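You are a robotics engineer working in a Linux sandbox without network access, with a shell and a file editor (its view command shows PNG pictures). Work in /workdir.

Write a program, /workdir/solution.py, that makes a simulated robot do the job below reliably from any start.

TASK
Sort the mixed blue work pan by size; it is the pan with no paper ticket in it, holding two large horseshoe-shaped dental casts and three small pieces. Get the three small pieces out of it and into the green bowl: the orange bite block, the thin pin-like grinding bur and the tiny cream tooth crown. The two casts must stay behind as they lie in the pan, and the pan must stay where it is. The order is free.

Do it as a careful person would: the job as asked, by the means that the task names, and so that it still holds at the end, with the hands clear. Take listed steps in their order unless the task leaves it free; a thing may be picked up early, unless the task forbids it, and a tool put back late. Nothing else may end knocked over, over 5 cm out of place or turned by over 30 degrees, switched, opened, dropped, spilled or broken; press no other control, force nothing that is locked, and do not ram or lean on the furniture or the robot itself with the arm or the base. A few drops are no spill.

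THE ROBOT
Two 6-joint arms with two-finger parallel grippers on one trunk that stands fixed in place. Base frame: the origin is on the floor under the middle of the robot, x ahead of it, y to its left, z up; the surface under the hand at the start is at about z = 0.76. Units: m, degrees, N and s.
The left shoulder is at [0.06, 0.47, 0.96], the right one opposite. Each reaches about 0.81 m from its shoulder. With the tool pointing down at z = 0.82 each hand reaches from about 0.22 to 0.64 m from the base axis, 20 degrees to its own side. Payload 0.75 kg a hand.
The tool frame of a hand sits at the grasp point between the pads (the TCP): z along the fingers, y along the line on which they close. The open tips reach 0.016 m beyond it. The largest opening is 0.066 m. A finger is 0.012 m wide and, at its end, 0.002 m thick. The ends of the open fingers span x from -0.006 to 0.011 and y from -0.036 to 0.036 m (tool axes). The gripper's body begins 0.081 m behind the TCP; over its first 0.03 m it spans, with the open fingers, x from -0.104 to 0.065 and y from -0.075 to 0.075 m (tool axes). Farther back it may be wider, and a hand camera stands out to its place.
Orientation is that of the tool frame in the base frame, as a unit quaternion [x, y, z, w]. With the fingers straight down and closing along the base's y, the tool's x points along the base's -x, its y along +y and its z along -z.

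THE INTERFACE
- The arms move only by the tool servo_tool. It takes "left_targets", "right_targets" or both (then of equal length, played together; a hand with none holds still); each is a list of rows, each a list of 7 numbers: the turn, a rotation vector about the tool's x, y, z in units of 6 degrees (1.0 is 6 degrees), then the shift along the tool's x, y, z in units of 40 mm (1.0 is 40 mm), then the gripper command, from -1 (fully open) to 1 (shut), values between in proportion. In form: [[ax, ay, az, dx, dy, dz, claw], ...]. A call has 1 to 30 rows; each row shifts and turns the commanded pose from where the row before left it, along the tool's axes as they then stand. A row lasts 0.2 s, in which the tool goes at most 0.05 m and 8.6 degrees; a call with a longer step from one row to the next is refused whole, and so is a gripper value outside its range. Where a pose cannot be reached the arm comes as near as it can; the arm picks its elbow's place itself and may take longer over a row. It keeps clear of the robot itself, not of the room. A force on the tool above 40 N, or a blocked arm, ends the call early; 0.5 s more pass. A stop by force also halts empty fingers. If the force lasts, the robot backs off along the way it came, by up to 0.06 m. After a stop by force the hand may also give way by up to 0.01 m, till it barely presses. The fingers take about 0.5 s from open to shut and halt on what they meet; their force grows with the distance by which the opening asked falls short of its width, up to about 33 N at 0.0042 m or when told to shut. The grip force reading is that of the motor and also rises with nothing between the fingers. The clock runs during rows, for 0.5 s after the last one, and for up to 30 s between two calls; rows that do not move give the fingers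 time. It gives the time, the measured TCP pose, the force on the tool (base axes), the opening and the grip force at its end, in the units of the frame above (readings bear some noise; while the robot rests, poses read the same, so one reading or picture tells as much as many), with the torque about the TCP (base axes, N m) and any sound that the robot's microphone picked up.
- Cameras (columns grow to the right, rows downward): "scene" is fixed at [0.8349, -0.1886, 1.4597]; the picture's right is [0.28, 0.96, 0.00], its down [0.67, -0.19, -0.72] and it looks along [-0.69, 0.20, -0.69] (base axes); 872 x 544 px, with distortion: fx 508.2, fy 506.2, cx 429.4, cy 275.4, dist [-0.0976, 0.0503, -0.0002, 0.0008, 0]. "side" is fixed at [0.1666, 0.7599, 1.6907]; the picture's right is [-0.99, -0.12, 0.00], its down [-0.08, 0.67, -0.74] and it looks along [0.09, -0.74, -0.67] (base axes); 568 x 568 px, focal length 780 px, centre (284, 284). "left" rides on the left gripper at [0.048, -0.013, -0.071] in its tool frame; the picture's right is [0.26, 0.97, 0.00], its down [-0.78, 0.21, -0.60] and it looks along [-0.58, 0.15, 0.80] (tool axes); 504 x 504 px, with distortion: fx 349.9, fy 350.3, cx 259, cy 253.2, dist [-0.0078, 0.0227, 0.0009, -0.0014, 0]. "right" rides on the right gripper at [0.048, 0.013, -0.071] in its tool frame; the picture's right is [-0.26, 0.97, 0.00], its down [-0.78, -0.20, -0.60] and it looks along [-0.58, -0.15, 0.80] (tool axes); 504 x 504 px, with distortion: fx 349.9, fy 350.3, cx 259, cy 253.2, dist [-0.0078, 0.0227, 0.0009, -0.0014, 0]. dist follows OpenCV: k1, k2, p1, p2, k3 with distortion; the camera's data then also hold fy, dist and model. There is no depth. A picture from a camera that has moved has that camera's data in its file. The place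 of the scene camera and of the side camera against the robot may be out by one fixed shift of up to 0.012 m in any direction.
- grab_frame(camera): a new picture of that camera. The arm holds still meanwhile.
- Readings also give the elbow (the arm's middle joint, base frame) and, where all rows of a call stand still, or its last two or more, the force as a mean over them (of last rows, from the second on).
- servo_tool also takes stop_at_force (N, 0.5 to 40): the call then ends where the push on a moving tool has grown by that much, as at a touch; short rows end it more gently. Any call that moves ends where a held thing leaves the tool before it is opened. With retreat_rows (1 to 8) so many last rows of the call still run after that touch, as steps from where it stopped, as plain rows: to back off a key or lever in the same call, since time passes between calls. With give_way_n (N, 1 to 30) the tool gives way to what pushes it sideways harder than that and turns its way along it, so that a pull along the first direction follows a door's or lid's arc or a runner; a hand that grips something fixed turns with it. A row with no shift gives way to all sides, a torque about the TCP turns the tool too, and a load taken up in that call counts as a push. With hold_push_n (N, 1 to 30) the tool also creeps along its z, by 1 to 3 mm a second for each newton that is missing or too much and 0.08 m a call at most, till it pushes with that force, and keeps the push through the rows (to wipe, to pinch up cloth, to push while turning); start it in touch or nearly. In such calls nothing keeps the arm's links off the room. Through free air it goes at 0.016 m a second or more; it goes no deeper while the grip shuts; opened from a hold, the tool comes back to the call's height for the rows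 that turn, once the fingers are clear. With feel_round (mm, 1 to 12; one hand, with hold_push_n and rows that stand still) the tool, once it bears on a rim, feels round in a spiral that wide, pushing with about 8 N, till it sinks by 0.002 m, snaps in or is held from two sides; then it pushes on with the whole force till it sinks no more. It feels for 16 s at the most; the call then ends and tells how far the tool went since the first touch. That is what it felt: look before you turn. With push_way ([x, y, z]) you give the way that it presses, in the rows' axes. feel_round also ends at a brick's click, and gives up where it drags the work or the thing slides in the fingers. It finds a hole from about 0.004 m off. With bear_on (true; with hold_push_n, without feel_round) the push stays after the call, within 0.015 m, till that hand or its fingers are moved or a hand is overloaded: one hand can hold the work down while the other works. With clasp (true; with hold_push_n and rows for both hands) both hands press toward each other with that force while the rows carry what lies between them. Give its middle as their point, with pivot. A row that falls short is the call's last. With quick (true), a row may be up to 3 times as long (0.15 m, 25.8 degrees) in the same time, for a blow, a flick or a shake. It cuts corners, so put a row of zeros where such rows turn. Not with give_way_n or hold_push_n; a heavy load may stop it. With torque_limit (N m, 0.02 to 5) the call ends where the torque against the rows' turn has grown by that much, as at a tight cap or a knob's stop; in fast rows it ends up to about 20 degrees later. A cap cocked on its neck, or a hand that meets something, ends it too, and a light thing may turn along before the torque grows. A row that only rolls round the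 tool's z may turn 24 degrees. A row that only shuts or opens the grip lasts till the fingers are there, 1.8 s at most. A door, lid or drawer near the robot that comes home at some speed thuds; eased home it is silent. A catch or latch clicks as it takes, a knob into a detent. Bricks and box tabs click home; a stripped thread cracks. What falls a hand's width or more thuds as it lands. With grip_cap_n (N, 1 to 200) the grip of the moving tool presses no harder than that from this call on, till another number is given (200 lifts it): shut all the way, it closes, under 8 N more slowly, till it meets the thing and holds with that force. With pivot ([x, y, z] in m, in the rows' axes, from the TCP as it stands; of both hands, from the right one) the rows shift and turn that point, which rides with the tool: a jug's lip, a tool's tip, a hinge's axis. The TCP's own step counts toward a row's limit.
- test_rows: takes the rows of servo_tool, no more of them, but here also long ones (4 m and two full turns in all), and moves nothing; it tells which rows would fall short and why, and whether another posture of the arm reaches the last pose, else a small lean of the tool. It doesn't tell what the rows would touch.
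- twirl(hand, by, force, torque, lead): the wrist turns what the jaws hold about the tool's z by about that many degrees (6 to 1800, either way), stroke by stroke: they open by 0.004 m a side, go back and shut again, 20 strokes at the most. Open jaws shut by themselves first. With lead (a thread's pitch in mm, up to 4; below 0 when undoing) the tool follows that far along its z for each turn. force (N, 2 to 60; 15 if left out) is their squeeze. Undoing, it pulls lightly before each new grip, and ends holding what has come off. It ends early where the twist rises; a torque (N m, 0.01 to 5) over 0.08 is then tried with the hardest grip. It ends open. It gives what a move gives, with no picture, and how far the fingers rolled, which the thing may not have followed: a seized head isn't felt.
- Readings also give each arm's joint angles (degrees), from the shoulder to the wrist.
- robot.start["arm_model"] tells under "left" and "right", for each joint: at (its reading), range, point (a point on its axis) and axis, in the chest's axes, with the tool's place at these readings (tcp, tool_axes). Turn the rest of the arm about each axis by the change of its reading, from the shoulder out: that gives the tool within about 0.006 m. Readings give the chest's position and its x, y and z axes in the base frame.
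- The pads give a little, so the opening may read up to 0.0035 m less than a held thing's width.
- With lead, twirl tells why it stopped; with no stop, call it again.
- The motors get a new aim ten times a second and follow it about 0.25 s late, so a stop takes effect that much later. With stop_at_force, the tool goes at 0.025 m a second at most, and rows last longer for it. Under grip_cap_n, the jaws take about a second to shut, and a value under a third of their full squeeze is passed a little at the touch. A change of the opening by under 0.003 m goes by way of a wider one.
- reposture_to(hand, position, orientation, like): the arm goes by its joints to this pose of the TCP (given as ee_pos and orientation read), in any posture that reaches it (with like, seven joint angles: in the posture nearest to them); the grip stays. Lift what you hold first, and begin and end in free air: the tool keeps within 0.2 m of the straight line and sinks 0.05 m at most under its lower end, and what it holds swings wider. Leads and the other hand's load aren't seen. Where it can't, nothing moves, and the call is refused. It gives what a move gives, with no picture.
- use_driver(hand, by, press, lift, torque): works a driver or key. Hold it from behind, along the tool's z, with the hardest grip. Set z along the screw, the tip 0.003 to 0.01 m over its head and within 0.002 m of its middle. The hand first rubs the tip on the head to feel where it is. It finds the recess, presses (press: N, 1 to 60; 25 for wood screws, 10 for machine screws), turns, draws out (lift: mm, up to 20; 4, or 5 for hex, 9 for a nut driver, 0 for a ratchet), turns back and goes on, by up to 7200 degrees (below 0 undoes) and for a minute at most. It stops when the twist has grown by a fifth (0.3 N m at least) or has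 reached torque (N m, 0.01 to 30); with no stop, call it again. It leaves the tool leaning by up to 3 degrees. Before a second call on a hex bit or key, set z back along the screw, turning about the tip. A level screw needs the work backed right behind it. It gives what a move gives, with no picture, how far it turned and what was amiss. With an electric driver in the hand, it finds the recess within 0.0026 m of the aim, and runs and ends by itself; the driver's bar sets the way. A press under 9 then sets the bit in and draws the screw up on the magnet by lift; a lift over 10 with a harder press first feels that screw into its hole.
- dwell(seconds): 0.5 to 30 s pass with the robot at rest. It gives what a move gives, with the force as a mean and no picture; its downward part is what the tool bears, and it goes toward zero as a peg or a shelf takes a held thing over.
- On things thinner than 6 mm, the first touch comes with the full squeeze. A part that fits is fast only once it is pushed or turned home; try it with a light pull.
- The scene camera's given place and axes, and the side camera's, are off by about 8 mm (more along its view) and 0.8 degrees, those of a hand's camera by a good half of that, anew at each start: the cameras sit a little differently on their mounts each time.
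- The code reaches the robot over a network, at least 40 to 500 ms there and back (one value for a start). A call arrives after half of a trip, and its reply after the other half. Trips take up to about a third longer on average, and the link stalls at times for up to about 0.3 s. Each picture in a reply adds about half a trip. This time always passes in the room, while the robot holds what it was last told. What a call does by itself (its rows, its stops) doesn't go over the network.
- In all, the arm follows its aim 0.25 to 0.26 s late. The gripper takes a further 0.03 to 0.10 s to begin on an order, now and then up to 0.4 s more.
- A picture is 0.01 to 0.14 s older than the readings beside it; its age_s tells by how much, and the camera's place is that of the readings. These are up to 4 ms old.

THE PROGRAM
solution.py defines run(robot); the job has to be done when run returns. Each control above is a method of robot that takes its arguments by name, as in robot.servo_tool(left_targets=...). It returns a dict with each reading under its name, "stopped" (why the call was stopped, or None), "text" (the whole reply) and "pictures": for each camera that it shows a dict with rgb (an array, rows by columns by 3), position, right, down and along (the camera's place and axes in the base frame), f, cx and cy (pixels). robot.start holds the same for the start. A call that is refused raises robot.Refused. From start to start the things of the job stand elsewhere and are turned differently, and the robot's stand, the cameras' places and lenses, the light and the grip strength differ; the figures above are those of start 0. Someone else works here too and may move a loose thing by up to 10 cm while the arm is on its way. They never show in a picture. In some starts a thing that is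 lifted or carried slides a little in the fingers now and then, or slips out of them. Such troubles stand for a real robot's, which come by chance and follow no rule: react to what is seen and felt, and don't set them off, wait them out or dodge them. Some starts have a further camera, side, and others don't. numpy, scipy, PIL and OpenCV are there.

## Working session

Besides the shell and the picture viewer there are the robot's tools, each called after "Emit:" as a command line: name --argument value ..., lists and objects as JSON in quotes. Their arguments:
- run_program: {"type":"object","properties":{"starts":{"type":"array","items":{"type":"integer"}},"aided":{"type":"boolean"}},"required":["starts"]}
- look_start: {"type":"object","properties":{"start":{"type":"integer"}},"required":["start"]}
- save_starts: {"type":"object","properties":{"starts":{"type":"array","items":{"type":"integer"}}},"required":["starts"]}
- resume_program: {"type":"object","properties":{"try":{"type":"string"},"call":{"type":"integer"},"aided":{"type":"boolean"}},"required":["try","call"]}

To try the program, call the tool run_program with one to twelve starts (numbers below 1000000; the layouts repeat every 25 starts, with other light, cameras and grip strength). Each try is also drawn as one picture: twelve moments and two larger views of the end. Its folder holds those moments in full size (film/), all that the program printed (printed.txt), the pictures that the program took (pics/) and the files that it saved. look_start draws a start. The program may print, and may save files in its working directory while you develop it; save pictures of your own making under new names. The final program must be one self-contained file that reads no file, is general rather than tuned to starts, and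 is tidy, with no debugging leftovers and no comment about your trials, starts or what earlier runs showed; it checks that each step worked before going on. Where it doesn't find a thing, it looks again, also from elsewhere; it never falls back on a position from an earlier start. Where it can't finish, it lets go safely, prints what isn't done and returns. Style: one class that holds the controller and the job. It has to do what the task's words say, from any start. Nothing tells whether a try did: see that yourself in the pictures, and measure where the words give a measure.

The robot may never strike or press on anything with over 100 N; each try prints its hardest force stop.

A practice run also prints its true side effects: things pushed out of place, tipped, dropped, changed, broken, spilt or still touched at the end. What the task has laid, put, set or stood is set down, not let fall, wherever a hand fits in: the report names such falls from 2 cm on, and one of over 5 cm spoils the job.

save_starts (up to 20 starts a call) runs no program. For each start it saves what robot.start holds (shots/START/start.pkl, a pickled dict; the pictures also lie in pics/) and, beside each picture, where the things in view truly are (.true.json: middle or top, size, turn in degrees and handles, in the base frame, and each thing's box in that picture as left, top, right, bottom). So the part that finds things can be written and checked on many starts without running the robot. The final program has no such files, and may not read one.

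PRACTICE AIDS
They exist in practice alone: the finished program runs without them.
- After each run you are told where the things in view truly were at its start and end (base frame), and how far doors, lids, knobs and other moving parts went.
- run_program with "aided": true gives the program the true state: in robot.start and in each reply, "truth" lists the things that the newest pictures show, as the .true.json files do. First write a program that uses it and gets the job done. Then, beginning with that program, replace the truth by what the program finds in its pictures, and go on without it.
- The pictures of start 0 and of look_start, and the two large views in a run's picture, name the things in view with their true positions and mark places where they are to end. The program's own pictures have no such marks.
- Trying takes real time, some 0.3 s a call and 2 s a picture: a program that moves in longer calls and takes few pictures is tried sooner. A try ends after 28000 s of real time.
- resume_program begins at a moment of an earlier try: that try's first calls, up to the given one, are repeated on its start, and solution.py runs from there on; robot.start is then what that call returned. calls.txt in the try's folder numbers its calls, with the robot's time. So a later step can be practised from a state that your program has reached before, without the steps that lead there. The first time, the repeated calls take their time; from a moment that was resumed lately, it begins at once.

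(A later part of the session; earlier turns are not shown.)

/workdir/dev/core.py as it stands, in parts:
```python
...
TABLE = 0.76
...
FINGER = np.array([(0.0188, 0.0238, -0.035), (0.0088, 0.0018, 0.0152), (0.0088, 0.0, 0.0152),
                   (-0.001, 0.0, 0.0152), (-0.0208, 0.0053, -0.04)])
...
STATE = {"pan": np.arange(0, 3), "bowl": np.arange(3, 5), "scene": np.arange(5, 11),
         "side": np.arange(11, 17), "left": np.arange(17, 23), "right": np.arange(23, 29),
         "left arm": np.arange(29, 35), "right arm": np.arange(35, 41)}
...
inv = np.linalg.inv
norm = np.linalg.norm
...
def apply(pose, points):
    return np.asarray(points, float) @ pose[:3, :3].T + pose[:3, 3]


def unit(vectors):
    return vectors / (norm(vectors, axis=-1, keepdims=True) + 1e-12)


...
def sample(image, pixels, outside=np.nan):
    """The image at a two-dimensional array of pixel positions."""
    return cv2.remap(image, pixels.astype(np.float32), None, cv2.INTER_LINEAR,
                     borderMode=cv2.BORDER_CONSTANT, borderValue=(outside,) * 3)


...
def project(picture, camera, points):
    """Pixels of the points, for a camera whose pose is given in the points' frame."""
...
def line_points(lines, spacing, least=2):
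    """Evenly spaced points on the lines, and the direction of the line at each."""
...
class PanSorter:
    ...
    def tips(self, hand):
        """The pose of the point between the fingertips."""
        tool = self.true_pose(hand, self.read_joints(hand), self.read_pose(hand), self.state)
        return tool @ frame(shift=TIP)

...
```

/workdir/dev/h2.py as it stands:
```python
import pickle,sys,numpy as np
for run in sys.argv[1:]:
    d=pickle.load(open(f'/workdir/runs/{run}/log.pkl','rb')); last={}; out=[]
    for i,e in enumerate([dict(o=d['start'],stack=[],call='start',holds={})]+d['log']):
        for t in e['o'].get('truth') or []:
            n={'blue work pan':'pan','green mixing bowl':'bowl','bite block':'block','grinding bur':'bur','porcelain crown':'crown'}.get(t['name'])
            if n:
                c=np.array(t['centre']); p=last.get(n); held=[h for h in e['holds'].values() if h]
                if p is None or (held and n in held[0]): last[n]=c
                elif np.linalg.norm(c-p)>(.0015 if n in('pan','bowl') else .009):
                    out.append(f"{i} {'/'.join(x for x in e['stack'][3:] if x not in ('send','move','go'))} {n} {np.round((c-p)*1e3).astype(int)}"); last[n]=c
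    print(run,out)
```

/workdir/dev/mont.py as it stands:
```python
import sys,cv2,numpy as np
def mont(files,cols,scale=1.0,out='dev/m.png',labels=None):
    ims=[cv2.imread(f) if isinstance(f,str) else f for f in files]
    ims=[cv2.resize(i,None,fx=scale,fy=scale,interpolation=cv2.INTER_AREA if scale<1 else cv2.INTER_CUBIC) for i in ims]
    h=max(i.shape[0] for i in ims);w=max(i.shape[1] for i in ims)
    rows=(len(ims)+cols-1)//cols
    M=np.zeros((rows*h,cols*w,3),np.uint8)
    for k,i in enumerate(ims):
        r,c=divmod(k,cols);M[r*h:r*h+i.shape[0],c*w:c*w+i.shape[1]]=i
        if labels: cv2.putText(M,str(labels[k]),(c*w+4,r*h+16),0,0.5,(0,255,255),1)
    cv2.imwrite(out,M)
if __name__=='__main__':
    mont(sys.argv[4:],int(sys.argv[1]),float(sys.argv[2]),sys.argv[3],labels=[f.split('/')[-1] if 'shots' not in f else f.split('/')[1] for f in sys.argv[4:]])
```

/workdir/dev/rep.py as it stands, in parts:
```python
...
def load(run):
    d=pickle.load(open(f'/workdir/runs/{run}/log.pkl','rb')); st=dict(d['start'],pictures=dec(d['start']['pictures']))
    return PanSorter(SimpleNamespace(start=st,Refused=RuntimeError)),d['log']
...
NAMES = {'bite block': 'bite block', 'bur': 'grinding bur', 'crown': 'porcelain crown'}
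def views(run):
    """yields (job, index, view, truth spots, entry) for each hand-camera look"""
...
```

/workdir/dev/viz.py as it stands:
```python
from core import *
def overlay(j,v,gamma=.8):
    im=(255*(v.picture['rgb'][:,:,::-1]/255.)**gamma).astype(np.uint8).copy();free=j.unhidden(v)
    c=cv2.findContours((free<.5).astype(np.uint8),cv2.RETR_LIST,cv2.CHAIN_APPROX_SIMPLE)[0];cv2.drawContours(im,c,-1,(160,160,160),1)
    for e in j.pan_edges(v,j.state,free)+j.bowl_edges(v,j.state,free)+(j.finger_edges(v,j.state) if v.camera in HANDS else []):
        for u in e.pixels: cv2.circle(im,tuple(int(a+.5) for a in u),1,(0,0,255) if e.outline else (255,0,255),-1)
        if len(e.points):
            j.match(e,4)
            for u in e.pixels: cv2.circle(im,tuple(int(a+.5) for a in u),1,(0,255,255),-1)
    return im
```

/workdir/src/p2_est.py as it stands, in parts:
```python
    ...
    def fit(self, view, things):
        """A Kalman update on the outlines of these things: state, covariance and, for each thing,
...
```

Emit:
run_program --starts '[6,8,9,11,12]' --aided true

```text
start 6: the program ran to its end; ended at 217 s after 108 calls; force stops 0; side effects: none; picture: runs/011_start6/film.png
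truly, at the start (base frame, m): bite block middle [0.406, 0.04, 0.769], turned -90.0 degrees; green mixing bowl middle [0.262, 0.08, 0.803], turned -90.0 degrees; grinding bur middle [0.392, 0.095, 0.764], turned -90.0 degrees; porcelain crown middle [0.405, 0.14, 0.768], turned -90.0 degrees; dental cast middle [0.375, -0.079, 0.777], turned 61.0 degrees; dental cast middle [0.439, -0.025, 0.777], turned -79.0 degrees; lamp head middle [0.423, 0.24, 1.257], turned to -0.0 degrees (shut 0.0, open 35.0); lamp button middle [0.407, 0.2, 1.302], slid to -0.0 (shut 0.0, open 0.003); blue work pan middle [0.405, 0.04, 0.797], turned 0.0 degrees; paper tissue middle [0.545, -0.042, 0.768]; blue spatula middle [0.558, -0.055, 0.771], turned 26.0 degrees; paper tissue middle [0.57, -0.058, 0.769]; glass slab middle [0.572, -0.048, 0.763], turned -97.0 degrees; stirring stick middle [0.59, -0.187, 0.82], turned -1.0 degrees; stirring stick middle [0.59, -0.199, 0.819], turned 2.0 degrees; locking tweezers leaf middle [0.468, -0.255, 0.768], turned to 4.5 degrees (shut 0.0, open 4.0)
truly, at the end (base frame, m): bite block middle [0.262, 0.078, 0.773], turned -87.0 degrees; green mixing bowl middle [0.262, 0.08, 0.803], turned -90.0 degrees; grinding bur middle [0.265, 0.077, 0.765], turned -88.0 degrees; porcelain crown middle [0.264, 0.106, 0.769], turned 130.0 degrees; dental cast middle [0.375, -0.077, 0.777], turned 61.0 degrees; dental cast middle [0.439, -0.024, 0.777], turned -79.0 degrees; pink flask lid middle [0.388, -0.543, 0.975], turned -90.0 degrees; pink flask middle [0.388, -0.543, 0.866], turned -90.0 degrees; powder jar lid middle [0.488, -0.344, 0.84], turned to 128.0 degrees (shut 0.0, open 170.0); syringe cap middle [0.464, 0.364, 0.767], turned 91.0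 degrees; tweezers slide lock middle [0.467, -0.315, 0.765], slid to 0.0 (shut 0.0, open 0.08); orange lid middle [0.497, -0.463, 0.889], turned -90.0 degrees; glaze syringe middle [0.466, 0.313, 0.767], turned 91.0 degrees; powder spoon middle [0.508, -0.324, 0.819], turned -81.0 degrees; locking tweezers leaf middle [0.468, -0.255, 0.768], turned to 4.5 degrees (shut 0.0, open 4.0); locking tweezers middle [0.464, -0.252, 0.761], turned 89.0 degrees
truly, parts that move: lamp head turns from 0 (shut) to 35 (open) degrees: -0 at the start, -0 to -0 on the way, -0 at the end; lamp button slides from 0 (shut) to 3 (open) mm: -0 at the start, -0 to -0 on the way, -0 at the end; locking tweezers leaf turns from 0 (shut) to 4 (open) degrees: 4.5 at the start, 4.5 to 4.5 on the way, 4.5 at the end; syringe plunger slides from 0 (shut) to 45 (open) mm: -0 at the start, -0 to -0 on the way, -0 at the end; ceramic-tipped tweezers leaf turns from 0 (shut) to 4 (open) degrees: 4.5 at the start, 4.5 to 4.5 on the way, 4.5 at the end; powder jar lid turns from 0 (shut) to 170 (open) degrees: 128 at the start, 128 to 128 on the way, 128 at the end; tweezers slide lock slides from 0 (shut) to 80 (open) mm: 0 at the start, 0 to 0 on the way, 0 at the end
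All three pieces are in the bowl.
t 217.2 calls 108 []

start 8: the program ran to its end; ended at 258 s after 135 calls; force stops 0; side effects: none; picture: runs/011_start8/film.png
truly, at the start (base frame, m): bite block middle [0.456, -0.06, 0.769], turned -90.0 degrees; green mixing bowl middle [0.312, -0.02, 0.803], turned -90.0 degrees; grinding bur middle [0.442, -0.005, 0.764], turned -90.0 degrees; porcelain crown middle [0.455, 0.04, 0.768], turned -90.0 degrees; dental cast middle [0.425, -0.179, 0.777], turned 61.0 degrees; dental cast middle [0.489, -0.125, 0.777], turned -79.0 degrees; lamp head middle [0.473, 0.14, 1.257], turned to -0.0 degrees (shut 0.0, open 35.0); blue work pan middle [0.455, -0.06, 0.797], turned 0.0 degrees; lid middle [0.559, 0.172, 0.82], turned -115.0 degrees; upper lamp arm middle [0.574, 0.347, 1.281], turned to -0.0 degrees (shut 0.0, open 45.0); syringe plunger middle [0.518, 0.135, 0.767], slid to -0.0 (shut 0.0, open 0.045); glaze syringe middle [0.516, 0.213, 0.767], turned 92.0 degrees; thinner bottle middle [0.559, 0.172, 0.792], turned -115.0 degrees
truly, at the end (base frame, m): bite block middle [0.32, -0.022, 0.775], turned -93.0 degrees; green mixing bowl middle [0.312, -0.02, 0.803], turned -90.0 degrees; grinding bur middle [0.323, -0.019, 0.765], turned -89.0 degrees; porcelain crown middle [0.303, -0.019, 0.769], turned -114.0 degrees; dental cast middle [0.425, -0.176, 0.777], turned 61.0 degrees; dental cast middle [0.49, -0.123, 0.777], turned -79.0 degrees; locking tweezers leaf middle [0.518, -0.355, 0.768], turned to 4.5 degrees (shut 0.0, open 4.0); locking tweezers middle [0.514, -0.352, 0.761], turned 89.0 degrees; powder jar lid middle [0.538, -0.444, 0.84], turned to 128.0 degrees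 (shut 0.0, open 170.0); syringe cap middle [0.514, 0.264, 0.767], turned 92.0 degrees; tweezers slide lock middle [0.517, -0.414, 0.765], slid to 0.0 (shut 0.0, open 0.08); stone die middle [0.533, 0.4, 0.773], turned -70.0 degrees; powder spoon middle [0.558, -0.424, 0.819], turned -81.0 degrees; glaze syringe middle [0.516, 0.213, 0.767], turned 92.0 degrees; pink flask lid middle [0.438, -0.643, 0.975], turned -90.0 degrees; porcelain powder jar middle [0.556, -0.41, 0.79], turned -160.0 degrees
truly, parts that move: lamp head turns from 0 (shut) to 35 (open) degrees: -0 at the start, -0 to -0 on the way, -0 at the end; upper lamp arm turns from 0 (shut) to 45 (open) degrees: -0 at the start, -0 to -0 on the way, -0 at the end; syringe plunger slides from 0 (shut) to 45 (open) mm: -0 at the start, -0 to -0 on the way, -0 at the end; ceramic-tipped tweezers leaf turns from 0 (shut) to 4 (open) degrees: 4.5 at the start, 4.5 to 4.5 on the way, 4.5 at the end; locking tweezers leaf turns from 0 (shut) to 4 (open) degrees: 4.5 at the start, 4.5 to 4.5 on the way, 4.5 at the end; powder jar lid turns from 0 (shut) to 170 (open) degrees: 128 at the start, 128 to 128 on the way, 128 at the end; tweezers slide lock slides from 0 (shut) to 80 (open) mm: 0 at the start, 0 to 0 on the way, 0 at the end
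All three pieces are in the bowl.
t 257.7 calls 135 []

start 9: the program ran to its end; ended at 200 s after 119 calls; force stops 0; side effects: none; picture: runs/011_start9/film.png
truly, at the start (base frame, m): bite block middle [0.406, -0.01, 0.769], turned -90.0 degrees; green mixing bowl middle [0.262, 0.03, 0.803], turned -90.0 degrees; grinding bur middle [0.392, 0.045, 0.764], turned -90.0 degrees; porcelain crown middle [0.405, 0.09, 0.768], turned -90.0 degrees; dental cast middle [0.375, -0.129, 0.777], turned 61.0 degrees; dental cast middle [0.439, -0.075, 0.777], turned -79.0 degrees; lamp head middle [0.423, 0.19, 1.257], turned to -0.0 degrees (shut 0.0, open 35.0); lamp button middle [0.407, 0.15, 1.302], slid to -0.0 (shut 0.0, open 0.003); blue work pan middle [0.405, -0.01, 0.797], turned 0.0 degrees; blue spatula middle [0.558, -0.105, 0.771], turned 26.0 degrees; paper tissue middle [0.545, -0.092, 0.768]; locking tweezers leaf middle [0.468, -0.305, 0.768], turned to 4.5 degrees (shut 0.0, open 4.0); stirring stick middle [0.59, -0.237, 0.82], turned -1.0 degrees; locking tweezers middle [0.464, -0.302, 0.761], turned 89.0 degrees; stirring stick middle [0.59, -0.249, 0.819], turned 2.0 degrees; paper tissue middle [0.57, -0.107, 0.769]
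truly, at the end (base frame, m): bite block middle [0.268, 0.027, 0.776], turned -98.0 degrees; green mixing bowl middle [0.262, 0.03, 0.803], turned -90.0 degrees; grinding bur middle [0.256, 0.03, 0.765], turned -88.0 degrees; porcelain crown middle [0.262, 0.047, 0.769], turned 95.0 degrees; dental cast middle [0.375, -0.13, 0.777], turned 61.0 degrees; dental cast middle [0.439, -0.076, 0.777], turned -79.0 degrees; powder jar lid middle [0.488, -0.394, 0.84], turned to 128.0 degrees (shut 0.0, open 170.0); pink flask lid middle [0.388, -0.593, 0.975], turned -90.0 degrees; tweezers slide lock middle [0.467, -0.364, 0.765], slid to 0.0 (shut 0.0, open 0.08); locking tweezers leaf middle [0.468, -0.305, 0.768], turned to 4.5 degrees (shut 0.0, open 4.0); locking tweezers middle [0.464, -0.302, 0.761], turned 89.0 degrees; syringe cap middle [0.464, 0.314, 0.767], turned 92.0 degrees; powder spoon middle [0.508, -0.374, 0.819], turned -81.0 degrees; pink flask middle [0.388, -0.593, 0.866], turned -90.0 degrees; glaze syringe middle [0.466, 0.263, 0.767], turned 92.0 degrees; porcelain powder jar middle [0.506, -0.36, 0.79], turned -160.0 degrees
truly, parts that move: lamp head turns from 0 (shut) to 35 (open) degrees: -0 at the start, -0 to -0 on the way, -0 at the end; lamp button slides from 0 (shut) to 3 (open) mm: -0 at the start, -0 to -0 on the way, -0 at the end; locking tweezers leaf turns from 0 (shut) to 4 (open) degrees: 4.5 at the start, 4.5 to 4.5 on the way, 4.5 at the end; syringe plunger slides from 0 (shut) to 45 (open) mm: -0 at the start, -0 to -0 on the way, -0 at the end; ceramic-tipped tweezers leaf turns from 0 (shut) to 4 (open) degrees: 4.5 at the start, 4.5 to 4.5 on the way, 4.5 at the end; powder jar lid turns from 0 (shut) to 170 (open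) degrees: 128 at the start, 128 to 128 on the way, 128 at the end; tweezers slide lock slides from 0 (shut) to 80 (open) mm: 0 at the start, 0 to 0 on the way, 0 at the end
All three pieces are in the bowl.
t 199.9 calls 119 []

start 11: the program ran to its end; ended at 315 s after 171 calls; force stops 0; side effects: none; picture: runs/011_start11/film.png
truly, at the start (base frame, m): bite block middle [0.406, 0.04, 0.769], turned -90.0 degrees; green mixing bowl middle [0.262, 0.08, 0.803], turned -90.0 degrees; grinding bur middle [0.392, 0.095, 0.764], turned -90.0 degrees; porcelain crown middle [0.405, 0.14, 0.768], turned -90.0 degrees; dental cast middle [0.375, -0.079, 0.777], turned 61.0 degrees; dental cast middle [0.439, -0.025, 0.777], turned -79.0 degrees; lamp head middle [0.423, 0.24, 1.257], turned to -0.0 degrees (shut 0.0, open 35.0); lamp button middle [0.407, 0.2, 1.302], slid to -0.0 (shut 0.0, open 0.003); blue work pan middle [0.405, 0.04, 0.797], turned 0.0 degrees; blue spatula middle [0.558, -0.055, 0.771], turned 26.0 degrees; paper tissue middle [0.545, -0.042, 0.768]; lid middle [0.509, 0.272, 0.82], turned -115.0 degrees; locking tweezers leaf middle [0.468, -0.255, 0.768], turned to 4.5 degrees (shut 0.0, open 4.0); syringe plunger middle [0.468, 0.235, 0.767], slid to -0.0 (shut 0.0, open 0.045); locking tweezers middle [0.464, -0.252, 0.761], turned 89.0 degrees; paper tissue middle [0.57, -0.057, 0.769]
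truly, at the end (base frame, m): bite block middle [0.267, 0.071, 0.778], turned -95.0 degrees; green mixing bowl middle [0.262, 0.08, 0.803], turned -90.0 degrees; grinding bur middle [0.405, 0.093, 0.764], turned -92.0 degrees; porcelain crown middle [0.261, 0.081, 0.769], turned -89.0 degrees; dental cast middle [0.381, -0.08, 0.777], turned 58.0 degrees; dental cast middle [0.448, -0.029, 0.777], turned -81.0 degrees; pink flask lid middle [0.388, -0.543, 0.975], turned -90.0 degrees; pink flask middle [0.388, -0.543, 0.866], turned -90.0 degrees; powder jar lid middle [0.488, -0.344, 0.84], turned to 128.0 degrees (shut 0.0, open 170.0); syringe cap middle [0.464, 0.364, 0.767], turned 92.0 degrees; glaze syringe middle [0.466, 0.313, 0.767], turned 92.0 degrees; tweezers slide lock middle [0.467, -0.314, 0.765], slid to 0.0 (shut 0.0, open 0.08); orange lid middle [0.497, -0.463, 0.889], turned -90.0 degrees; locking tweezers leaf middle [0.468, -0.255, 0.768], turned to 4.5 degrees (shut 0.0, open 4.0); powder spoon middle [0.508, -0.324, 0.819], turned -81.0 degrees; ceramic-tipped tweezers leaf middle [0.485, 0.312, 0.767], turned to 4.5 degrees (shut 0.0, open 4.0)
truly, parts that move: lamp head turns from 0 (shut) to 35 (open) degrees: -0 at the start, -0 to -0 on the way, -0 at the end; lamp button slides from 0 (shut) to 3 (open) mm: -0 at the start, -0 to -0 on the way, -0 at the end; locking tweezers leaf turns from 0 (shut) to 4 (open) degrees: 4.5 at the start, 4.5 to 4.5 on the way, 4.5 at the end; syringe plunger slides from 0 (shut) to 45 (open) mm: -0 at the start, -0 to -0 on the way, -0 at the end; ceramic-tipped tweezers leaf turns from 0 (shut) to 4 (open) degrees: 4.5 at the start, 4.5 to 4.5 on the way, 4.5 at the end; powder jar lid turns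 from 0 (shut) to 170 (open) degrees: 128 at the start, 128 to 128 on the way, 128 at the end; tweezers slide lock slides from 0 (shut) to 80 (open) mm: 0 at the start, 0 to 0 on the way, 0 at the end
Not in the bowl: bur
t 314.6 calls 171 ['PICK bur left -> False', 'PICK bur left -> False', 'PICK bur left -> False', 'PICK bur left -> False', 'PICK bur left -> False', 'PICK bur left -> False']

start 12: the program ran to its end; ended at 195 s after 111 calls; force stops 0; side effects: none; picture: runs/011_start12/film.png
truly, at the start (base frame, m): bite block middle [0.386, -0.33, 0.769], turned -135.0 degrees; green mixing bowl middle [0.313, -0.199, 0.803], turned -135.0 degrees; grinding bur middle [0.415, -0.281, 0.764], turned -135.0 degrees; porcelain crown middle [0.456, -0.258, 0.768], turned -135.0 degrees; dental cast middle [0.28, -0.391, 0.777], turned 16.0 degrees; dental cast middle [0.363, -0.399, 0.777], turned -124.0 degrees; lamp button middle [0.5, -0.217, 1.302], slid to -0.0 (shut 0.0, open 0.003); lamp head middle [0.539, -0.2, 1.257], turned to -0.0 degrees (shut 0.0, open 35.0); blue work pan middle [0.385, -0.329, 0.797], turned -45.0 degrees; stirring stick middle [0.356, -0.62, 0.82], turned -46.0 degrees; blue spatula middle [0.426, -0.504, 0.771], turned -19.0 degrees; stirring stick middle [0.347, -0.629, 0.819], turned -43.0 degrees; paper tissue middle [0.427, -0.486, 0.768]; paper tissue middle [0.433, -0.514, 0.769]; locking tweezers leaf middle [0.222, -0.581, 0.768], turned to 4.5 degrees (shut 0.0, open 4.0); glass slab middle [0.441, -0.509, 0.763], turned -142.0 degrees
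truly, at the end (base frame, m): bite block middle [0.309, -0.209, 0.78], turned -138.0 degrees; green mixing bowl middle [0.313, -0.199, 0.803], turned -135.0 degrees; grinding bur middle [0.311, -0.198, 0.766], turned -115.0 degrees; porcelain crown middle [0.314, -0.204, 0.77], turned -144.0 degrees; dental cast middle [0.278, -0.393, 0.777], turned 16.0 degrees; dental cast middle [0.361, -0.401, 0.777], turned -124.0 degrees; blue work pan middle [0.383, -0.331, 0.797], turned -45.0 degrees; locking tweezers leaf middle [0.222, -0.581, 0.768], turned to 4.5 degrees (shut 0.0, open 4.0); locking tweezers middle [0.221, -0.577, 0.761], turned 44.0 degrees; blue spatula middle [0.426, -0.504, 0.771], turned -19.0 degrees; paper tissue middle [0.427, -0.486, 0.768]; paper tissue middle [0.433, -0.514, 0.769]; glass slab middle [0.441, -0.509, 0.763], turned -142.0 degrees; stirring stick middle [0.356, -0.62, 0.82], turned -46.0 degrees; tweezers slide lock middle [0.178, -0.623, 0.765], slid to 0.0 (shut 0.0, open 0.08); stirring stick middle [0.347, -0.629, 0.819], turned -43.0 degrees
truly, parts that move: lamp button slides from 0 (shut) to 3 (open) mm: -0 at the start, -0 to -0 on the way, -0 at the end; lamp head turns from 0 (shut) to 35 (open) degrees: -0 at the start, -0 to -0 on the way, -0 at the end; locking tweezers leaf turns from 0 (shut) to 4 (open) degrees: 4.5 at the start, 4.5 to 4.5 on the way, 4.5 at the end; powder jar lid turns from 0 (shut) to 170 (open) degrees: 128 at the start, 128 to 128 on the way, 128 at the end; tweezers slide lock slides from 0 (shut) to 80 (open) mm: 0 at the start, 0 to 0 on the way, 0 at the end; syringe plunger slides from 0 (shut) to 45 (open) mm: -0 at the start, -0 to -0 on the way, -0 at the end; ceramic-tipped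 tweezers leaf turns from 0 (shut) to 4 (open) degrees: 4.5 at the start, 4.5 to 4.5 on the way, 4.5 at the end
All three pieces are in the bowl.
t 195.0 calls 111 []
```

```bash
cd /workdir; export OMP_NUM_THREADS=1; python dev/h2.py 011_start6 011_start8 011_start9 011_start11 011_start12 | sed 's/transfer\///g'; sed -n 5,62p runs/011_start11/trace.txt | cut -c1-130; grep -h "GRIP" runs/011_start*/trace.txt | cut -c11- | tr '\n' ';'
```

```text
011_start6 ['27 pick/grip pan [1 2 0]', '38 put/grip bur [  1  -1 -15]', '69 put/grip crown [  1  24 -16]', '102 put/grip block [  1   0 -14]']
011_start8 ['33 pick/grip pan [1 4 0]', '44 put/grip bur [  0  -1 -14]', '90 put/grip crown [-10   2  -9]', '129 put/grip block [  8  -3 -14]']
011_start9 ['43 put/grip bur [  0  -1 -11]', '76 put/grip crown [  0  17 -14]', '113 put/grip block [  6  -3 -14]']
011_start11 ['62 pick/grip pan [3 2 0]', '95 pick/grip bur [11  0  0]', '95 pick/grip pan [ 8 -3  0]', '106 put/grip block [  3  -7 -10]', '139 pick/lower/creep/creep pan [ 2 -1  0]']
011_start12 ['28 pick/grip pan [-2 -2  0]', '40 put/grip bur [  1  -1 -14]', '72 put/grip crown [  1   0 -11]', '105 put/grip block [ -5  -8 -12]']
  6  10.0 SURVEY_BENCH ['pan', 'bowl'] -> True
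  7  14.1 GRIP left -> (0.0, 23.7)
  8  17.2   mv l bring/go z134.8 err [-0.2  0.7 -5.2] rot0.9 F [-8 18 -3] w 0.066
  9  17.2   look {'pan': (48, 51), 'bowl': (44, 46)}
  9  17.2 BRING left -> None
 10  20.2   mv l search_pan/fly_to/go z106.6 err [ 0.6 -0.8  1.6] rot0.5 F [-16  18  -2] w 0.066
 11  20.2   look {'pan': (26, 27), 'bowl': (0, 0)}
 11  20.2   sight bur True [-12.7  56.0] m0.69 err [ 0.3  1.0]
 11  20.2   sight crown True [   1.0  101.8] m0.81 err [ 1.0  1.8]
 11  20.2   sight bite block True [ 0.8  0.9] m0.92 err [-0.2  0.9]
 11  20.2 SEARCH_PAN left bur -> True
 11  20.2   plan bur left 0.014 0.0 [-0.0  5.0  0.0] cost 0.3 room 15 st 0.852
 11  20.2   plan bur right 0.038 0.0 [ 90.0 -30.0   1.0] cost 25.1 room 4 st 0.945
 12  28.9   mv l pick/fly_to/go z103.4 err [-0.3 -0.0 -1.6] rot0.0 F [-18  17  -1] w 0.0141
 13  30.9   mv l pick/line_up/go z42.2 err [ 1.8 -1.6 -1.1] rot0.2 F [ 1 -2  6] w 0.0141
 14  30.9   look {'pan': (0, 0), 'bowl': (0, 0)}
 14  30.9   sight bur True [-13.2  55.0] m0.85 err [-0.2 -0.0]
 15  34.9   mv l pick/line_up/go z26.8 err [ 1.2 -1.3 -0.7] rot0.5 F [ 5 -5  4] w 0.0141
 16  35.9   cr l z19.2 ask [-0.8  0.9 -6.8] got [-1.9  1.3 -7.6] F [-12  12   6] w 0.0141
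 17  37.0   cr l z15.9 ask [ 0.5 -0.0 -2.2] got [ 0.3 -0.0 -3.2] F [-13  12   4] w 0.0141
 18  38.0   cr l z15.9 ask [ 0.3  0.0 -1.5] got [ 0.9 -0.9 -0.1] F [-8  8  4] w 0.0141
 19  39.1   cr l z15.4 ask [-0.3  0.7 -1.5] got [ 1.0 -0.8 -0.4] F [ 2 -2  4] w 0.0141
 20  40.2   cr l z15.0 ask [-0.0  0.0 -1.5] got [ 0.3 -0.2 -0.4] F [ 4 -4  4] w 0.0141
 21  41.2   cr l z13.5 ask [-0.0  0.0 -1.5] got [ 0.2  0.4 -1.6] F [ 0 -1  5] w 0.0141
 21  41.2 LOWER left -> False
 22  41.2   look {'pan': (0, 0), 'bowl': (0, 0)}
 22  41.2   sight bur True [-13.1  54.5] m0.81 err [-0.1 -0.5]
 22  41.2 LINE_UP bur left -> True
 23  44.6   cr l z10.2 ask [-1.4  0.8 -4.8] got [-1.5  1.3 -3.3] F [-15  14   5] w 0.0141
 24  45.6   cr l z10.0 ask [-0.4 -0.1 -2.8] got [-0.0 -0.2 -0.1] F [-14  14   7] w 0.014
 25  46.6   cr l z10.1 ask [-0.0  0.0 -2.8] got [ 0.2 -0.1  0.0] F [-8  9 12] w 0.014
 25  46.6 LOWER left 0.008 -> True
 25  46.6 PICK bur left -> False
 26  49.3   mv l search_pan/rise/go z96.9 err [-1.8  0.7 -8.1] rot0.9 F [-1  2 -9] w 0.0141
 27  50.5   mv l search_pan/rise/go z101.6 err [-1.3 -0.2 -3.4] rot0.6 F [ 1 -2 -8] w 0.0141
 28  51.7   mv l search_pan/fly_to/go z102.3 err [-0.3  0.5 -2.7] rot0.7 F [ 19 -19  -2] w 0.066
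 29  51.7   look {'pan': (25, 26), 'bowl': (0, 0)}
 29  51.7   sight bur True [-12.7  55.8] m0.68 err [ 0.3  0.8]
 29  51.7   sight crown True [   1.2  101.7] m0.81 err [ 1.2  1.7]
 29  51.7   sight bite block True [ 0.8  0.7] m0.93 err [-0.2  0.7]
 29  51.7 SEARCH_PAN left bur -> True
 29  51.7   plan bur left 0.014 0.0 [-0.0  5.0  0.0] cost 0.3 room 15 st 0.853
 29  51.7   plan bur right 0.038 0.0 [ 90.0 -30.0   1.0] cost 25.0 room 4 st 0.945
 30  61.7   mv l pick/fly_to/go z106.7 err [-0.7 -1.0  1.7] rot0.6 F [-17  17  -1] w 0.0137
 31  63.8   mv l pick/line_up/go z43.8 err [-1.0 -0.4  0.5] rot0.3 F [ 4 -4  6] w 0.0137
 32  63.8   look {'pan': (0, 0), 'bowl': (0, 0)}
 32  63.8   sight bur True [-12.1  54.0] m0.86 err [ 0.9 -1.0]
 33  68.0   cr l z26.0 ask [ -1.4  -1.0 -17.0] got [ -3.3   1.2 -17.7] F [-14  14   3] w 0.0137
 34  69.1   cr l z20.1 ask [ 1.0 -1.9 -6.3] got [ 1.0 -1.3 -5.9] F [-14  14   4] w 0.0137
 35  70.1   cr l z16.1 ask [ 0.3 -1.0 -2.8] got [ 0.3 -2.0 -3.9] F [-11  11   5] w 0.0137
 36  71.1   cr l z15.7 ask [ 0.1  0.4 -1.5] got [ 0.6 -0.8 -0.4] F [-11  10   5] w 0.0137
 37  72.1   cr l z15.5 ask [-0.4  0.9 -1.5] got [ 1.0 -1.0 -0.2] F [-1  1  5] w 0.0137
 38  73.1   cr l z14.7 ask [-0.0  0.0 -1.5] got [ 0.3 -0.3 -0.8] F [-2  2  5] w 0.0137
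 39  74.1   cr l z12.0 ask [-1.3  1.8 -1.3] got [-1.4  1.1 -2.7] F [-6  6  3] w 0.0137
 39  74.1 LOWER left -> False
 40  74.1   look {'pan': (0, 0), 'bowl': (0, 0)}
 40  74.1   sight bur True [-13.1  53.9] m0.84 err [-0.1 -1.1]
 40  74.1 LINE_UP bur left -> True
GRIP left -> (0.0, 23.7);GRIP left -> (0.0104, 16.6);GRIP left 0.0204 -> (0.0204, 0.0);GRIP left -> (0.0254, 12.6);GRIP left 0.0354 -> (0.0356, 0.2);GRIP right -> (0.0002, 25.4);GRIP right -> (0.0008, 32.6);GRIP right 0.0108 -> (0.0111, 0.1);GRIP right -> (0.0094, 12.0);GRIP right 0.0191 -> (0.0192, 0.2);GRIP right -> (0.025, 13.1);GRIP right 0.035 -> (0.0351, 0.1);GRIP left -> (0.0, 25.6);GRIP left -> (0.0011, 33.0);GRIP left 0.0111 -> (0.011, 0.1);GRIP left -> (0.0105, 16.6);GRIP left 0.0205 -> (0.0208, 0.1);GRIP left -> (0.025, 16.5);GRIP left 0.035 -> (0.035, 0.1);GRIP right -> (0.0, 26.2);GRIP right -> (0.0025, 33.6);GRIP right 0.0125 -> (0.0127, 0.1);GRIP left -> (0.0, 25.5);GRIP left -> (0.0091, 10.1);GRIP left 0.0191 -> (0.0193, 0.1);GRIP right -> (0.0255, 12.8);GRIP right 0.0356 -> (0.0355, 0.0);GRIP left -> (0.0, 16.4);GRIP left -> (0.0011, 21.1);GRIP left 0.0111 -> (0.0113, 0.0);GRIP left -> (0.011, 10.5);GRIP left 0.020999999999999998 -> (0.0211, 0.0);GRIP left -> (0.0252, 13.6);GRIP left 0.0352 -> (0.0352, 0.0);
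```

```bash
cd /workdir; export OMP_NUM_THREADS=1; for r in runs/0{09,10,11}*; do echo -n "$r: "; grep -B1 "LOWER .* 0.008 -> True" $r/trace.txt | grep -o "cr . z[0-9.-]*" | tr '\n' ' '; echo; done; sed -n '/PICK bur/,/IN_BOWL bur/p' runs/011_start6/trace.txt | cut -c1-130;  sed -n '/PICK crown/,/IN_BOWL crown/p' runs/011_start6/trace.txt | cut -c1-130; cat > /tmp/x.py <<'E'
import sys; sys.path.insert(0,'dev')
from rep import *
np.set_printoptions(precision=1,suppress=True,linewidth=200)
for run in sys.argv[1:]:
    j,log=load(run); print(run)
    for i,e in enumerate(log):
        if e['call']!='servo_tool': continue
        j.reading=e['o']; j.state=e['state']; h='left' if 'left_targets' in e['kw'] else 'right'; n=e['holds'][h]
        T={t['name']:t for t in e['o']['truth']}
        if n and NAMES[n] in T: print('  ',i+1,n,e['stack'][4:6],'z%.0f'%((j.tips(h)[2,3]-TABLE)*1e3),'piece in tips frame',apply(inv(j.tips(h)),T[NAMES[n]]['centre'])*1e3)
    print(np.degrees(j.state[29:41]), j.state[[20,21,22,26,27,28]]*1e3)
E
python /tmp/x.py 011_start11 | awk 'NR%3==1'
```

```text
runs/009_start10: cr l z2.1 
runs/009_start3: cr r z4.5 
runs/009_start5: cr l z4.5 
runs/010_start10: cr l z6.6 cr l z3.6 
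runs/010_start6: cr l z4.4 
runs/010_start7: cr r z2.3 cr r z4.4 
runs/010_start8: cr r z4.9 
runs/011_start11: cr l z10.1 cr l z10.3 cr l z10.9 cr l z10.9 cr l z11.5 cr l z11.7 
runs/011_start12: cr r z3.4 
runs/011_start6: cr l z3.4 
runs/011_start8: cr r z3.6 
runs/011_start9: cr l z4.2 
 29  64.3 PICK bur left -> True
 30  68.0   mv l put/go z106.6 err [ 2.7 -0.7  1.6] rot0.5 F [ 11 -17  -3] w 0.0011
 31  68.0   look {'pan': (5, 8), 'bowl': (18, 20)}
 32  71.1   mv l put/go z106.7 err [-0.4  2.0  1.7] rot0.4 F [ 11 -16  -3] w 0.0011
 33  73.4   mv l put/go z35.8 err [-0.1  0.9  3.5] rot0.3 F [ 2 -2  5] w 0.0011
 34  74.6   cr l z30.7 ask [ 0.1 -0.6 -9.9] got [ 2.0 -1.4 -5.0] F [-2  4  6] w 0.0011
 35  75.9   cr l z25.4 ask [-1.3  0.4 -6.9] got [-0.3 -0.8 -5.4] F [ 2 -1  6] w 0.0011
 36  77.2   cr l z19.0 ask [-1.1  1.0 -3.7] got [-1.8  1.1 -6.4] F [-4  6  3] w 0.0011
 37  78.5   cr l z17.6 ask [ 0.2  0.2 -1.5] got [-0.4  0.6 -1.4] F [-3  7  4] w 0.0011
 37  78.5 LOWER left -> False
 38  80.3 GRIP left 0.0111 -> (0.011, 0.1)
 39  82.4   mv l put/go z43.8 err [-0.3 -0.5  1.6] rot0.2 F [ -1   1 -10] w 0.011
 39  82.4 PUT bur left -> True
 40  84.3   mv l in_bowl/go z77.7 err [ 0.7 -0.5  2.7] rot0.4 F [ -2   0 -10] w 0.03
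 41  84.3   look {'pan': (10, 11), 'bowl': (9, 11)}
 41  84.3 IN_BOWL bur left -> True
 60 121.5 PICK crown left -> True
 61 125.6   mv l put/go z106.3 err [-1.6 -0.7  1.3] rot0.4 F [  9 -16  -3] w 0.0105
 62 125.6   look {'pan': (31, 31), 'bowl': (22, 22)}
 63 128.5   mv l put/go z106.2 err [ 0.0 -0.8  1.2] rot0.3 F [ 10 -17  -3] w 0.0105
 64 130.8   mv l put/go z35.7 err [-1.2 -0.6  1.3] rot0.3 F [ 1 -3  6] w 0.0105
 65 132.1   cr l z30.2 ask [ 0.8  0.4 -8.6] got [ 0.8 -1.7 -5.5] F [ 0  0  6] w 0.0105
 66 133.4   cr l z24.8 ask [ 0.3  1.6 -5.3] got [ 0.1  2.1 -5.5] F [-2  2  6] w 0.0105
 67 134.7   cr l z23.2 ask [ 0.2  0.1 -2.0] got [ 0.6  0.2 -1.6] F [-2  2  5] w 0.0105
 68 136.0   cr l z20.0 ask [-0.2  0.0 -1.5] got [ 0.1  1.1 -3.2] F [-5 10  4] w 0.0105
 68 136.0 LOWER left -> False
 69 137.8 GRIP left 0.0205 -> (0.0208, 0.1)
 70 139.9   mv l put/go z44.7 err [-1.1 -1.0  0.2] rot0.4 F [ 1 -4 -9] w 0.0208
 70 139.9 PUT crown left -> True
 71 141.9   mv l in_bowl/go z75.4 err [ 0.4 -1.1  0.4] rot0.3 F [-1  0 -9] w 0.0305
 72 141.9   look {'pan': (26, 27), 'bowl': (9, 9)}
 72 141.9 IN_BOWL crown left -> True
011_start11
   66 crown ['put', 'go'] z106 piece in tips frame [1.6 1.3 1.2]
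   69 crown ['put', 'lower'] z24 piece in tips frame [2.2 1.  1.7]
   72 crown ['put', 'lower'] z19 piece in tips frame [1.4 1.3 1.5]
   97 bite block ['put', 'go'] z107 piece in tips frame [-3.6  2.8  0.5]
   101 bite block ['put', 'lower'] z38 piece in tips frame [-2.3  2.7  1.1]
   104 bite block ['put', 'lower'] z30 piece in tips frame [-2.1  1.6  1.3]
```

```bash
cd /workdir; export OMP_NUM_THREADS=1; cat > /tmp/x.py <<'E'
import sys; sys.path.insert(0,'dev')
from rep import *
from viz import overlay
from mont import mont
np.set_printoptions(precision=1,suppress=True,linewidth=200)
ims=[]
for run in sys.argv[1:]:
  for k,(j,i,v,S,e) in enumerate(views(run)):
    if k>3: break
    h=v.camera; P=[t for t in j.robot.start['truth'] if t['name']=='blue work pan']
    print(run,i,h,'cam rot',np.degrees(j.state[STATE[h]][:3]),'shift',j.state[STATE[h]][3:]*1e3,'sd',np.sqrt(np.diag(j.covariance))[STATE[h]][3:]*1e3,'dq',np.degrees(j.state[STATE[h+' arm']]),j.fit(v,['tool'])[2], j.state[:2]*1e3, P and P[0]['centre'])
    if run==sys.argv[1]: ims.append(overlay(j,v,.6))
mont(ims,2,1.3,'dev/m1.png')
E
python /tmp/x.py 011_start11 011_start6
```

```text
011_start11 9 left cam rot [-0.1  0.1  0.1] shift [4.8 2.7 4.8] sd [3.5 3.5 3.5] dq [ 2.2  0.1 -0.8 -3.2 -0.1  0.1] {'tool': (np.int64(47), 58)} [405.   40.6] [0.405, 0.04, 0.797]
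011_start11 11 left cam rot [-0.2  0.1  0.3] shift [4.9 3.  5. ] sd [0.4 0.6 0.7] dq [ 1.7 -0.1 -0.7 -3.  -0.  -0.2] {'tool': (np.int64(52), 58)} [405.7  40.3] [0.405, 0.04, 0.797]
011_start11 14 left cam rot [-0.2  0.1  0.3] shift [4.9 3.  5. ] sd [0.4 0.6 0.5] dq [ 1.7 -0.1 -0.7 -3.  -0.  -0.2] {'tool': (np.int64(20), 60)} [405.7  40.3] [0.405, 0.04, 0.797]
011_start11 22 left cam rot [-0.2  0.1  0.3] shift [4.9 3.  5. ] sd [0.4 0.6 0.5] dq [ 1.7 -0.1 -0.7 -3.  -0.  -0.2] {'tool': (np.int64(13), 60)} [405.7  40.3] [0.405, 0.04, 0.797]
011_start6 9 left cam rot [-0.   0.   0.2] shift [-6.6  0.2  2.9] sd [3.5 3.5 3.5] dq [ 0.3  0.2  0.1 -1.  -0.3 -4.5] {'tool': (np.int64(39), 57)} [405.4  40.7] [0.405, 0.04, 0.797]
011_start6 11 left cam rot [-0.1  0.   0.2] shift [-6.6  0.1  2.9] sd [0.4 0.5 0.5] dq [ 0.4  0.   0.2 -0.9 -0.3 -4.6] {'tool': (np.int64(55), 57)} [405.2  40.6] [0.405, 0.04, 0.797]
011_start6 14 left cam rot [-0.   0.   0.2] shift [-6.6  0.3  2.9] sd [0.3 0.5 0.4] dq [ 0.4  0.1  0.2 -0.9 -0.2 -4.6] {'tool': (np.int64(34), 60)} [405.2  40.7] [0.405, 0.04, 0.797]
011_start6 21 left cam rot [0.  0.1 0.2] shift [-6.6  0.3  2.9] sd [0.3 0.4 0.3] dq [ 0.4  0.1  0.1 -0.9 -0.2 -4.6] {'tool': (np.int64(31), 60)} [405.2  40.7] [0.405, 0.04, 0.797]
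```

View /workdir/dev/m1.png

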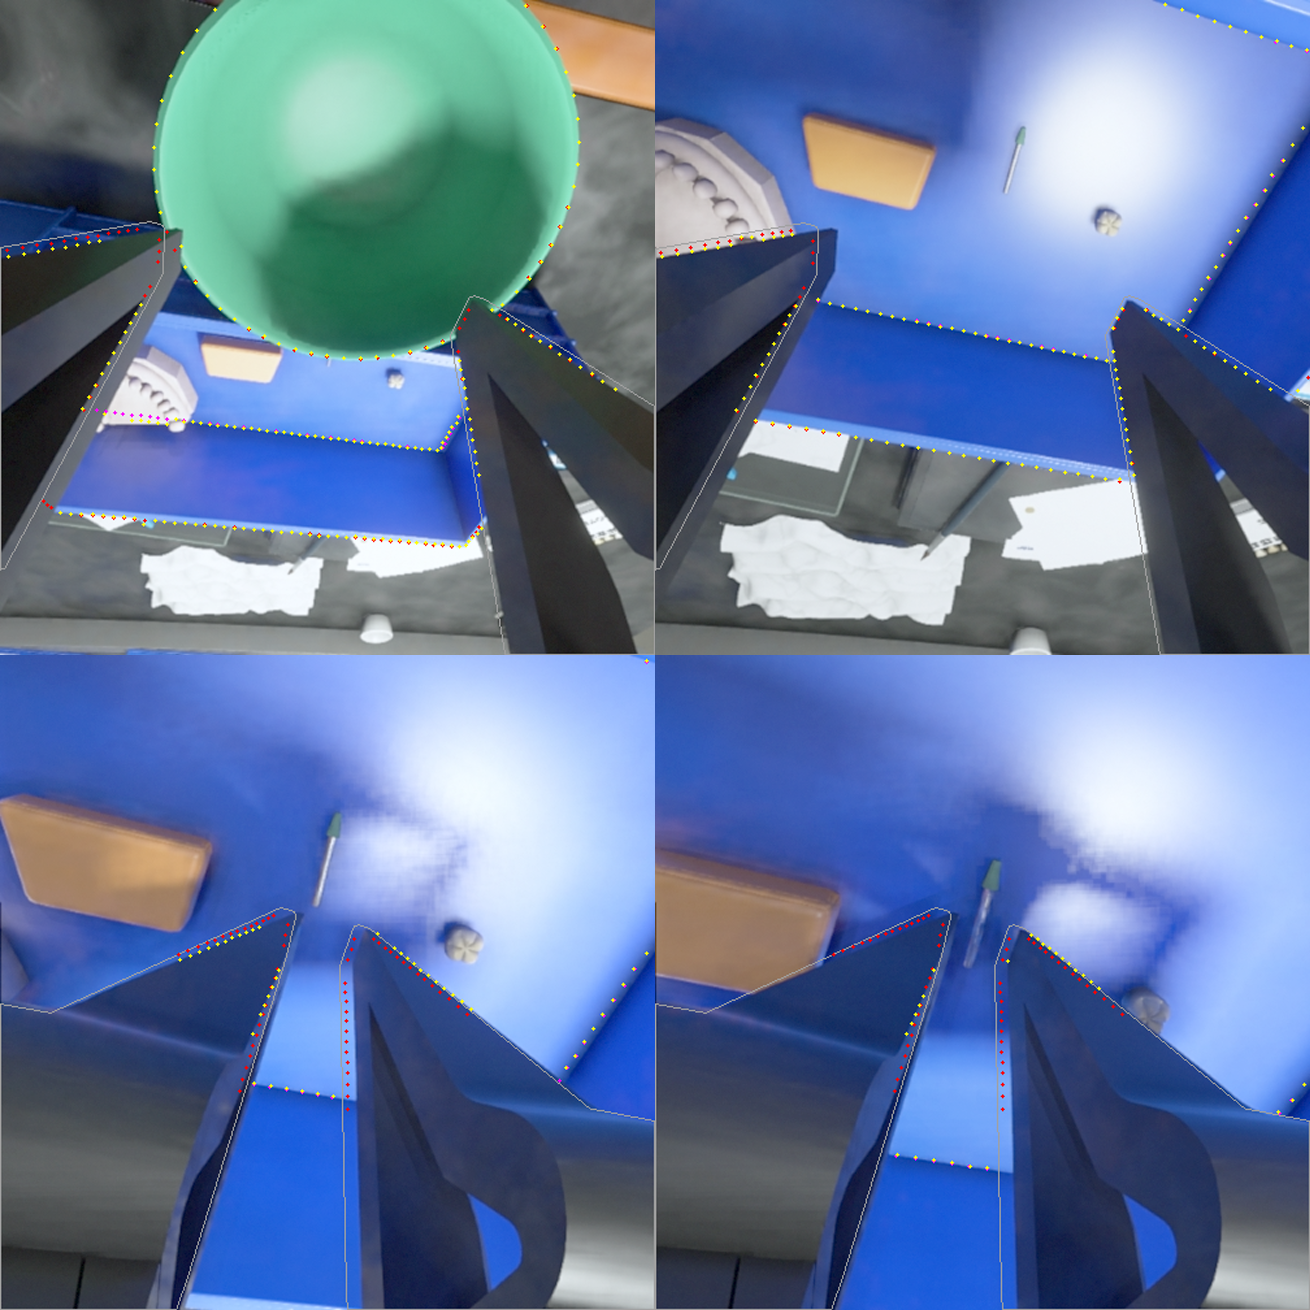

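```bash
cd /workdir; export OMP_NUM_THREADS=1; cat > dev/f1.py <<'E'
import sys; sys.path.insert(0,'dev')
from rep import *
import glob,os,time
np.set_printoptions(precision=1,suppress=True,linewidth=220,floatmode='fixed',sign=' ')
g=np.arange(-.0126,.0127,.0007); G=np.array(list(product(g,g,g)),np.float32); G=G[norm(G,axis=1)<.0135]
def votes(j,v,mode):
    a,b,c,d,e=FINGER+(0,v.opening/2,0)
    lines=[(b+.04*(a-b),b+.6*(a-b)),(c+.1*(d-c),c+.9*(d-c)),(d+.05*(e-d),d+.55*(e-d))]
    points,along=line_points(lines,.003)
    points,along,out=[np.vstack([x,x*(1,-1,1)]) for x in (points,along,points-(a+c+e)/3)]
    cam=j.arms[v.camera].mount; P=lambda x: project(v.picture,cam,x)
    n=unit(P(points+1e-3*along)-P(points))[:,::-1]*(-1,1); n*=np.sign(((P(points+1e-3*out)-P(points))*n).sum(1,keepdims=True))
    img=2*v.value-v.rgb.min(2); pix=P(points[:,None]-G)
    st=np.nan_to_num(sample(img,pix+2*n[:,None])-sample(img,pix-2*n[:,None]))
    return (st/(abs(st)+mode)).sum(0)
def best(V):
    V=V-.5*(norm(G,axis=1)/.0035)**2*.3; i=V.argmax(); near=norm(G-G[i],axis=1)<.003; w=(V-V[i]*.9).clip(0)**2*near
    return w@G/w.sum(),V[~near].max()/V[i]
runs=[os.path.basename(r) for r in sorted(glob.glob('runs/*')) if os.path.exists(r+'/log.pkl') and os.path.basename(r)[:3]>='005'][int(sys.argv[2])::2]
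print(len(G))
for run in runs:
    V={};H={};old={}
    for j,i,v,S,e in views(run):
        h=v.camera
        if e['holds'][h] or len(H.get(h,[]))>=7: continue
        V[h]=V.get(h,0)+votes(j,v,float(sys.argv[1])); H.setdefault(h,[]).append(best(V[h])); old[h]=j.state[STATE[h]][3:].copy()
    for h in H: f=H[h][-1][0]; print(run,h[0],'new',f*1e3,'new-old',(f-old[h])*1e3,'dev by view',np.array([norm(b-f) for b,r in H[h]])*1e3,'2nd',[round(float(r),2) for b,r in H[h][:3]])
E
python dev/f1.py 60 0 > /tmp/a & python dev/f1.py 60 1 > /tmp/b; wait; sort /tmp/a /tmp/b
```

```text
005_start1 l new [-2.9  2.1  5.7] new-old [ 0.0 -0.9 -0.7] dev by view [ 0.1  0.3  0.1  0.1  0.0  0.0  0.0] 2nd [0.81, 0.73, 0.75]
006_start0 r new [-2.5  0.7 -3.3] new-old [-0.1 -0.4  0.3] dev by view [ 0.2  0.2  0.2  0.1  0.0  0.0  0.0] 2nd [0.83, 0.8, 0.79]
006_start2 r new [-5.1  1.4  3.8] new-old [-0.2 -0.0 -0.2] dev by view [ 0.7  0.5  0.3  0.2  0.2  0.1  0.0] 2nd [0.75, 0.76, 0.76]
006_start4 l new [ 5.6 -0.7 -5.4] new-old [ 0.5  0.3 -0.5] dev by view [ 0.6  0.5  0.2  0.1  0.1  0.1  0.0] 2nd [0.79, 0.8, 0.79]
006_start5 l new [ 6.3 -1.4  2.8] new-old [ 0.3 -0.5 -0.1] dev by view [ 0.5  0.4  0.1  0.0  0.0  0.0  0.0] 2nd [0.74, 0.75, 0.72]
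009_start10 l new [-3.6  5.6 -0.8] new-old [-0.0 -0.2 -0.4] dev by view [ 0.1  0.2  0.1  0.1  0.2  0.1  0.0] 2nd [0.79, 0.75, 0.72]
009_start3 l new [ 2.1 -0.7  3.4] new-old [ 0.1  0.8  0.3] dev by view [ 1.0  0.6  0.3  0.2  0.0] 2nd [0.8, 0.82, 0.81]
009_start3 r new [ 0.9 -0.8  2.0] new-old [ 0.1  0.4 -0.1] dev by view [ 0.2  0.2  0.2  0.1  0.2  0.1  0.0] 2nd [0.69, 0.74, 0.77]
009_start5 l new [ 6.5 -1.4  2.3] new-old [ 0.4 -0.4 -0.1] dev by view [ 0.4  0.3  0.4  0.2  0.1  0.1  0.0] 2nd [0.68, 0.69, 0.7]
010_start10 l new [-3.7  5.6 -0.5] new-old [-0.1 -0.0 -0.0] dev by view [ 0.5  0.7  0.3  0.2  0.0  0.0  0.0] 2nd [0.85, 0.78, 0.77]
010_start6 l new [-6.6 -0.0  2.7] new-old [ 0.1 -0.2 -0.5] dev by view [ 0.4  0.1  0.0  0.2  0.1  0.0  0.0] 2nd [0.69, 0.71, 0.8]
010_start7 r new [-4.0 -7.0  6.4] new-old [ 0.3 -0.4  0.1] dev by view [ 0.3  0.0  0.2  0.3  0.2  0.0  0.0] 2nd [0.78, 0.82, 0.81]
010_start8 l new [ 2.0  3.5  1.1] new-old [-0.0 -0.0  0.1] dev by view [ 0.4  0.3  0.1  0.0  0.0] 2nd [0.7, 0.74, 0.78]
010_start8 r new [-2.0  4.1 -6.7] new-old [ 0.1  0.0 -0.5] dev by view [ 0.3  0.2  0.2  0.1  0.1  0.0  0.0] 2nd [0.77, 0.73, 0.85]
011_start11 l new [ 7.8  0.2 -1.8] new-old [ 2.8 -3.0 -7.0] dev by view [ 0.1  0.3  0.1  0.1  0.1  0.0  0.0] 2nd [0.81, 0.84, 0.88]
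011_start12 r new [-0.2 -5.1 -2.1] new-old [-0.1 -0.7 -0.2] dev by view [ 0.8  0.4  0.2  0.3  0.4  0.0  0.0] 2nd [0.83, 0.87, 0.8]
011_start6 l new [-6.6 -0.0  2.6] new-old [ 0.1 -0.3 -0.4] dev by view [ 0.3  0.2  0.1  0.1  0.1  0.1  0.0] 2nd [0.69, 0.71, 0.77]
011_start8 l new [ 1.9  3.5  1.3] new-old [ 0.1  0.0  0.0] dev by view [ 0.4  0.3  0.1  0.1  0.1  0.0] 2nd [0.73, 0.73, 0.77]
011_start8 r new [-1.9  4.1 -6.7] new-old [-0.1 -0.1 -0.3] dev by view [ 0.2  0.5  0.3  0.3  0.4  0.2  0.0] 2nd [0.77, 0.88, 0.84]
011_start9 l new [-3.8  0.7  4.0] new-old [ 0.1 -0.2  0.2] dev by view [ 1.2  0.8  0.4  0.3  0.2  0.1  0.0] 2nd [0.77, 0.81, 0.85]
29825
29825
```

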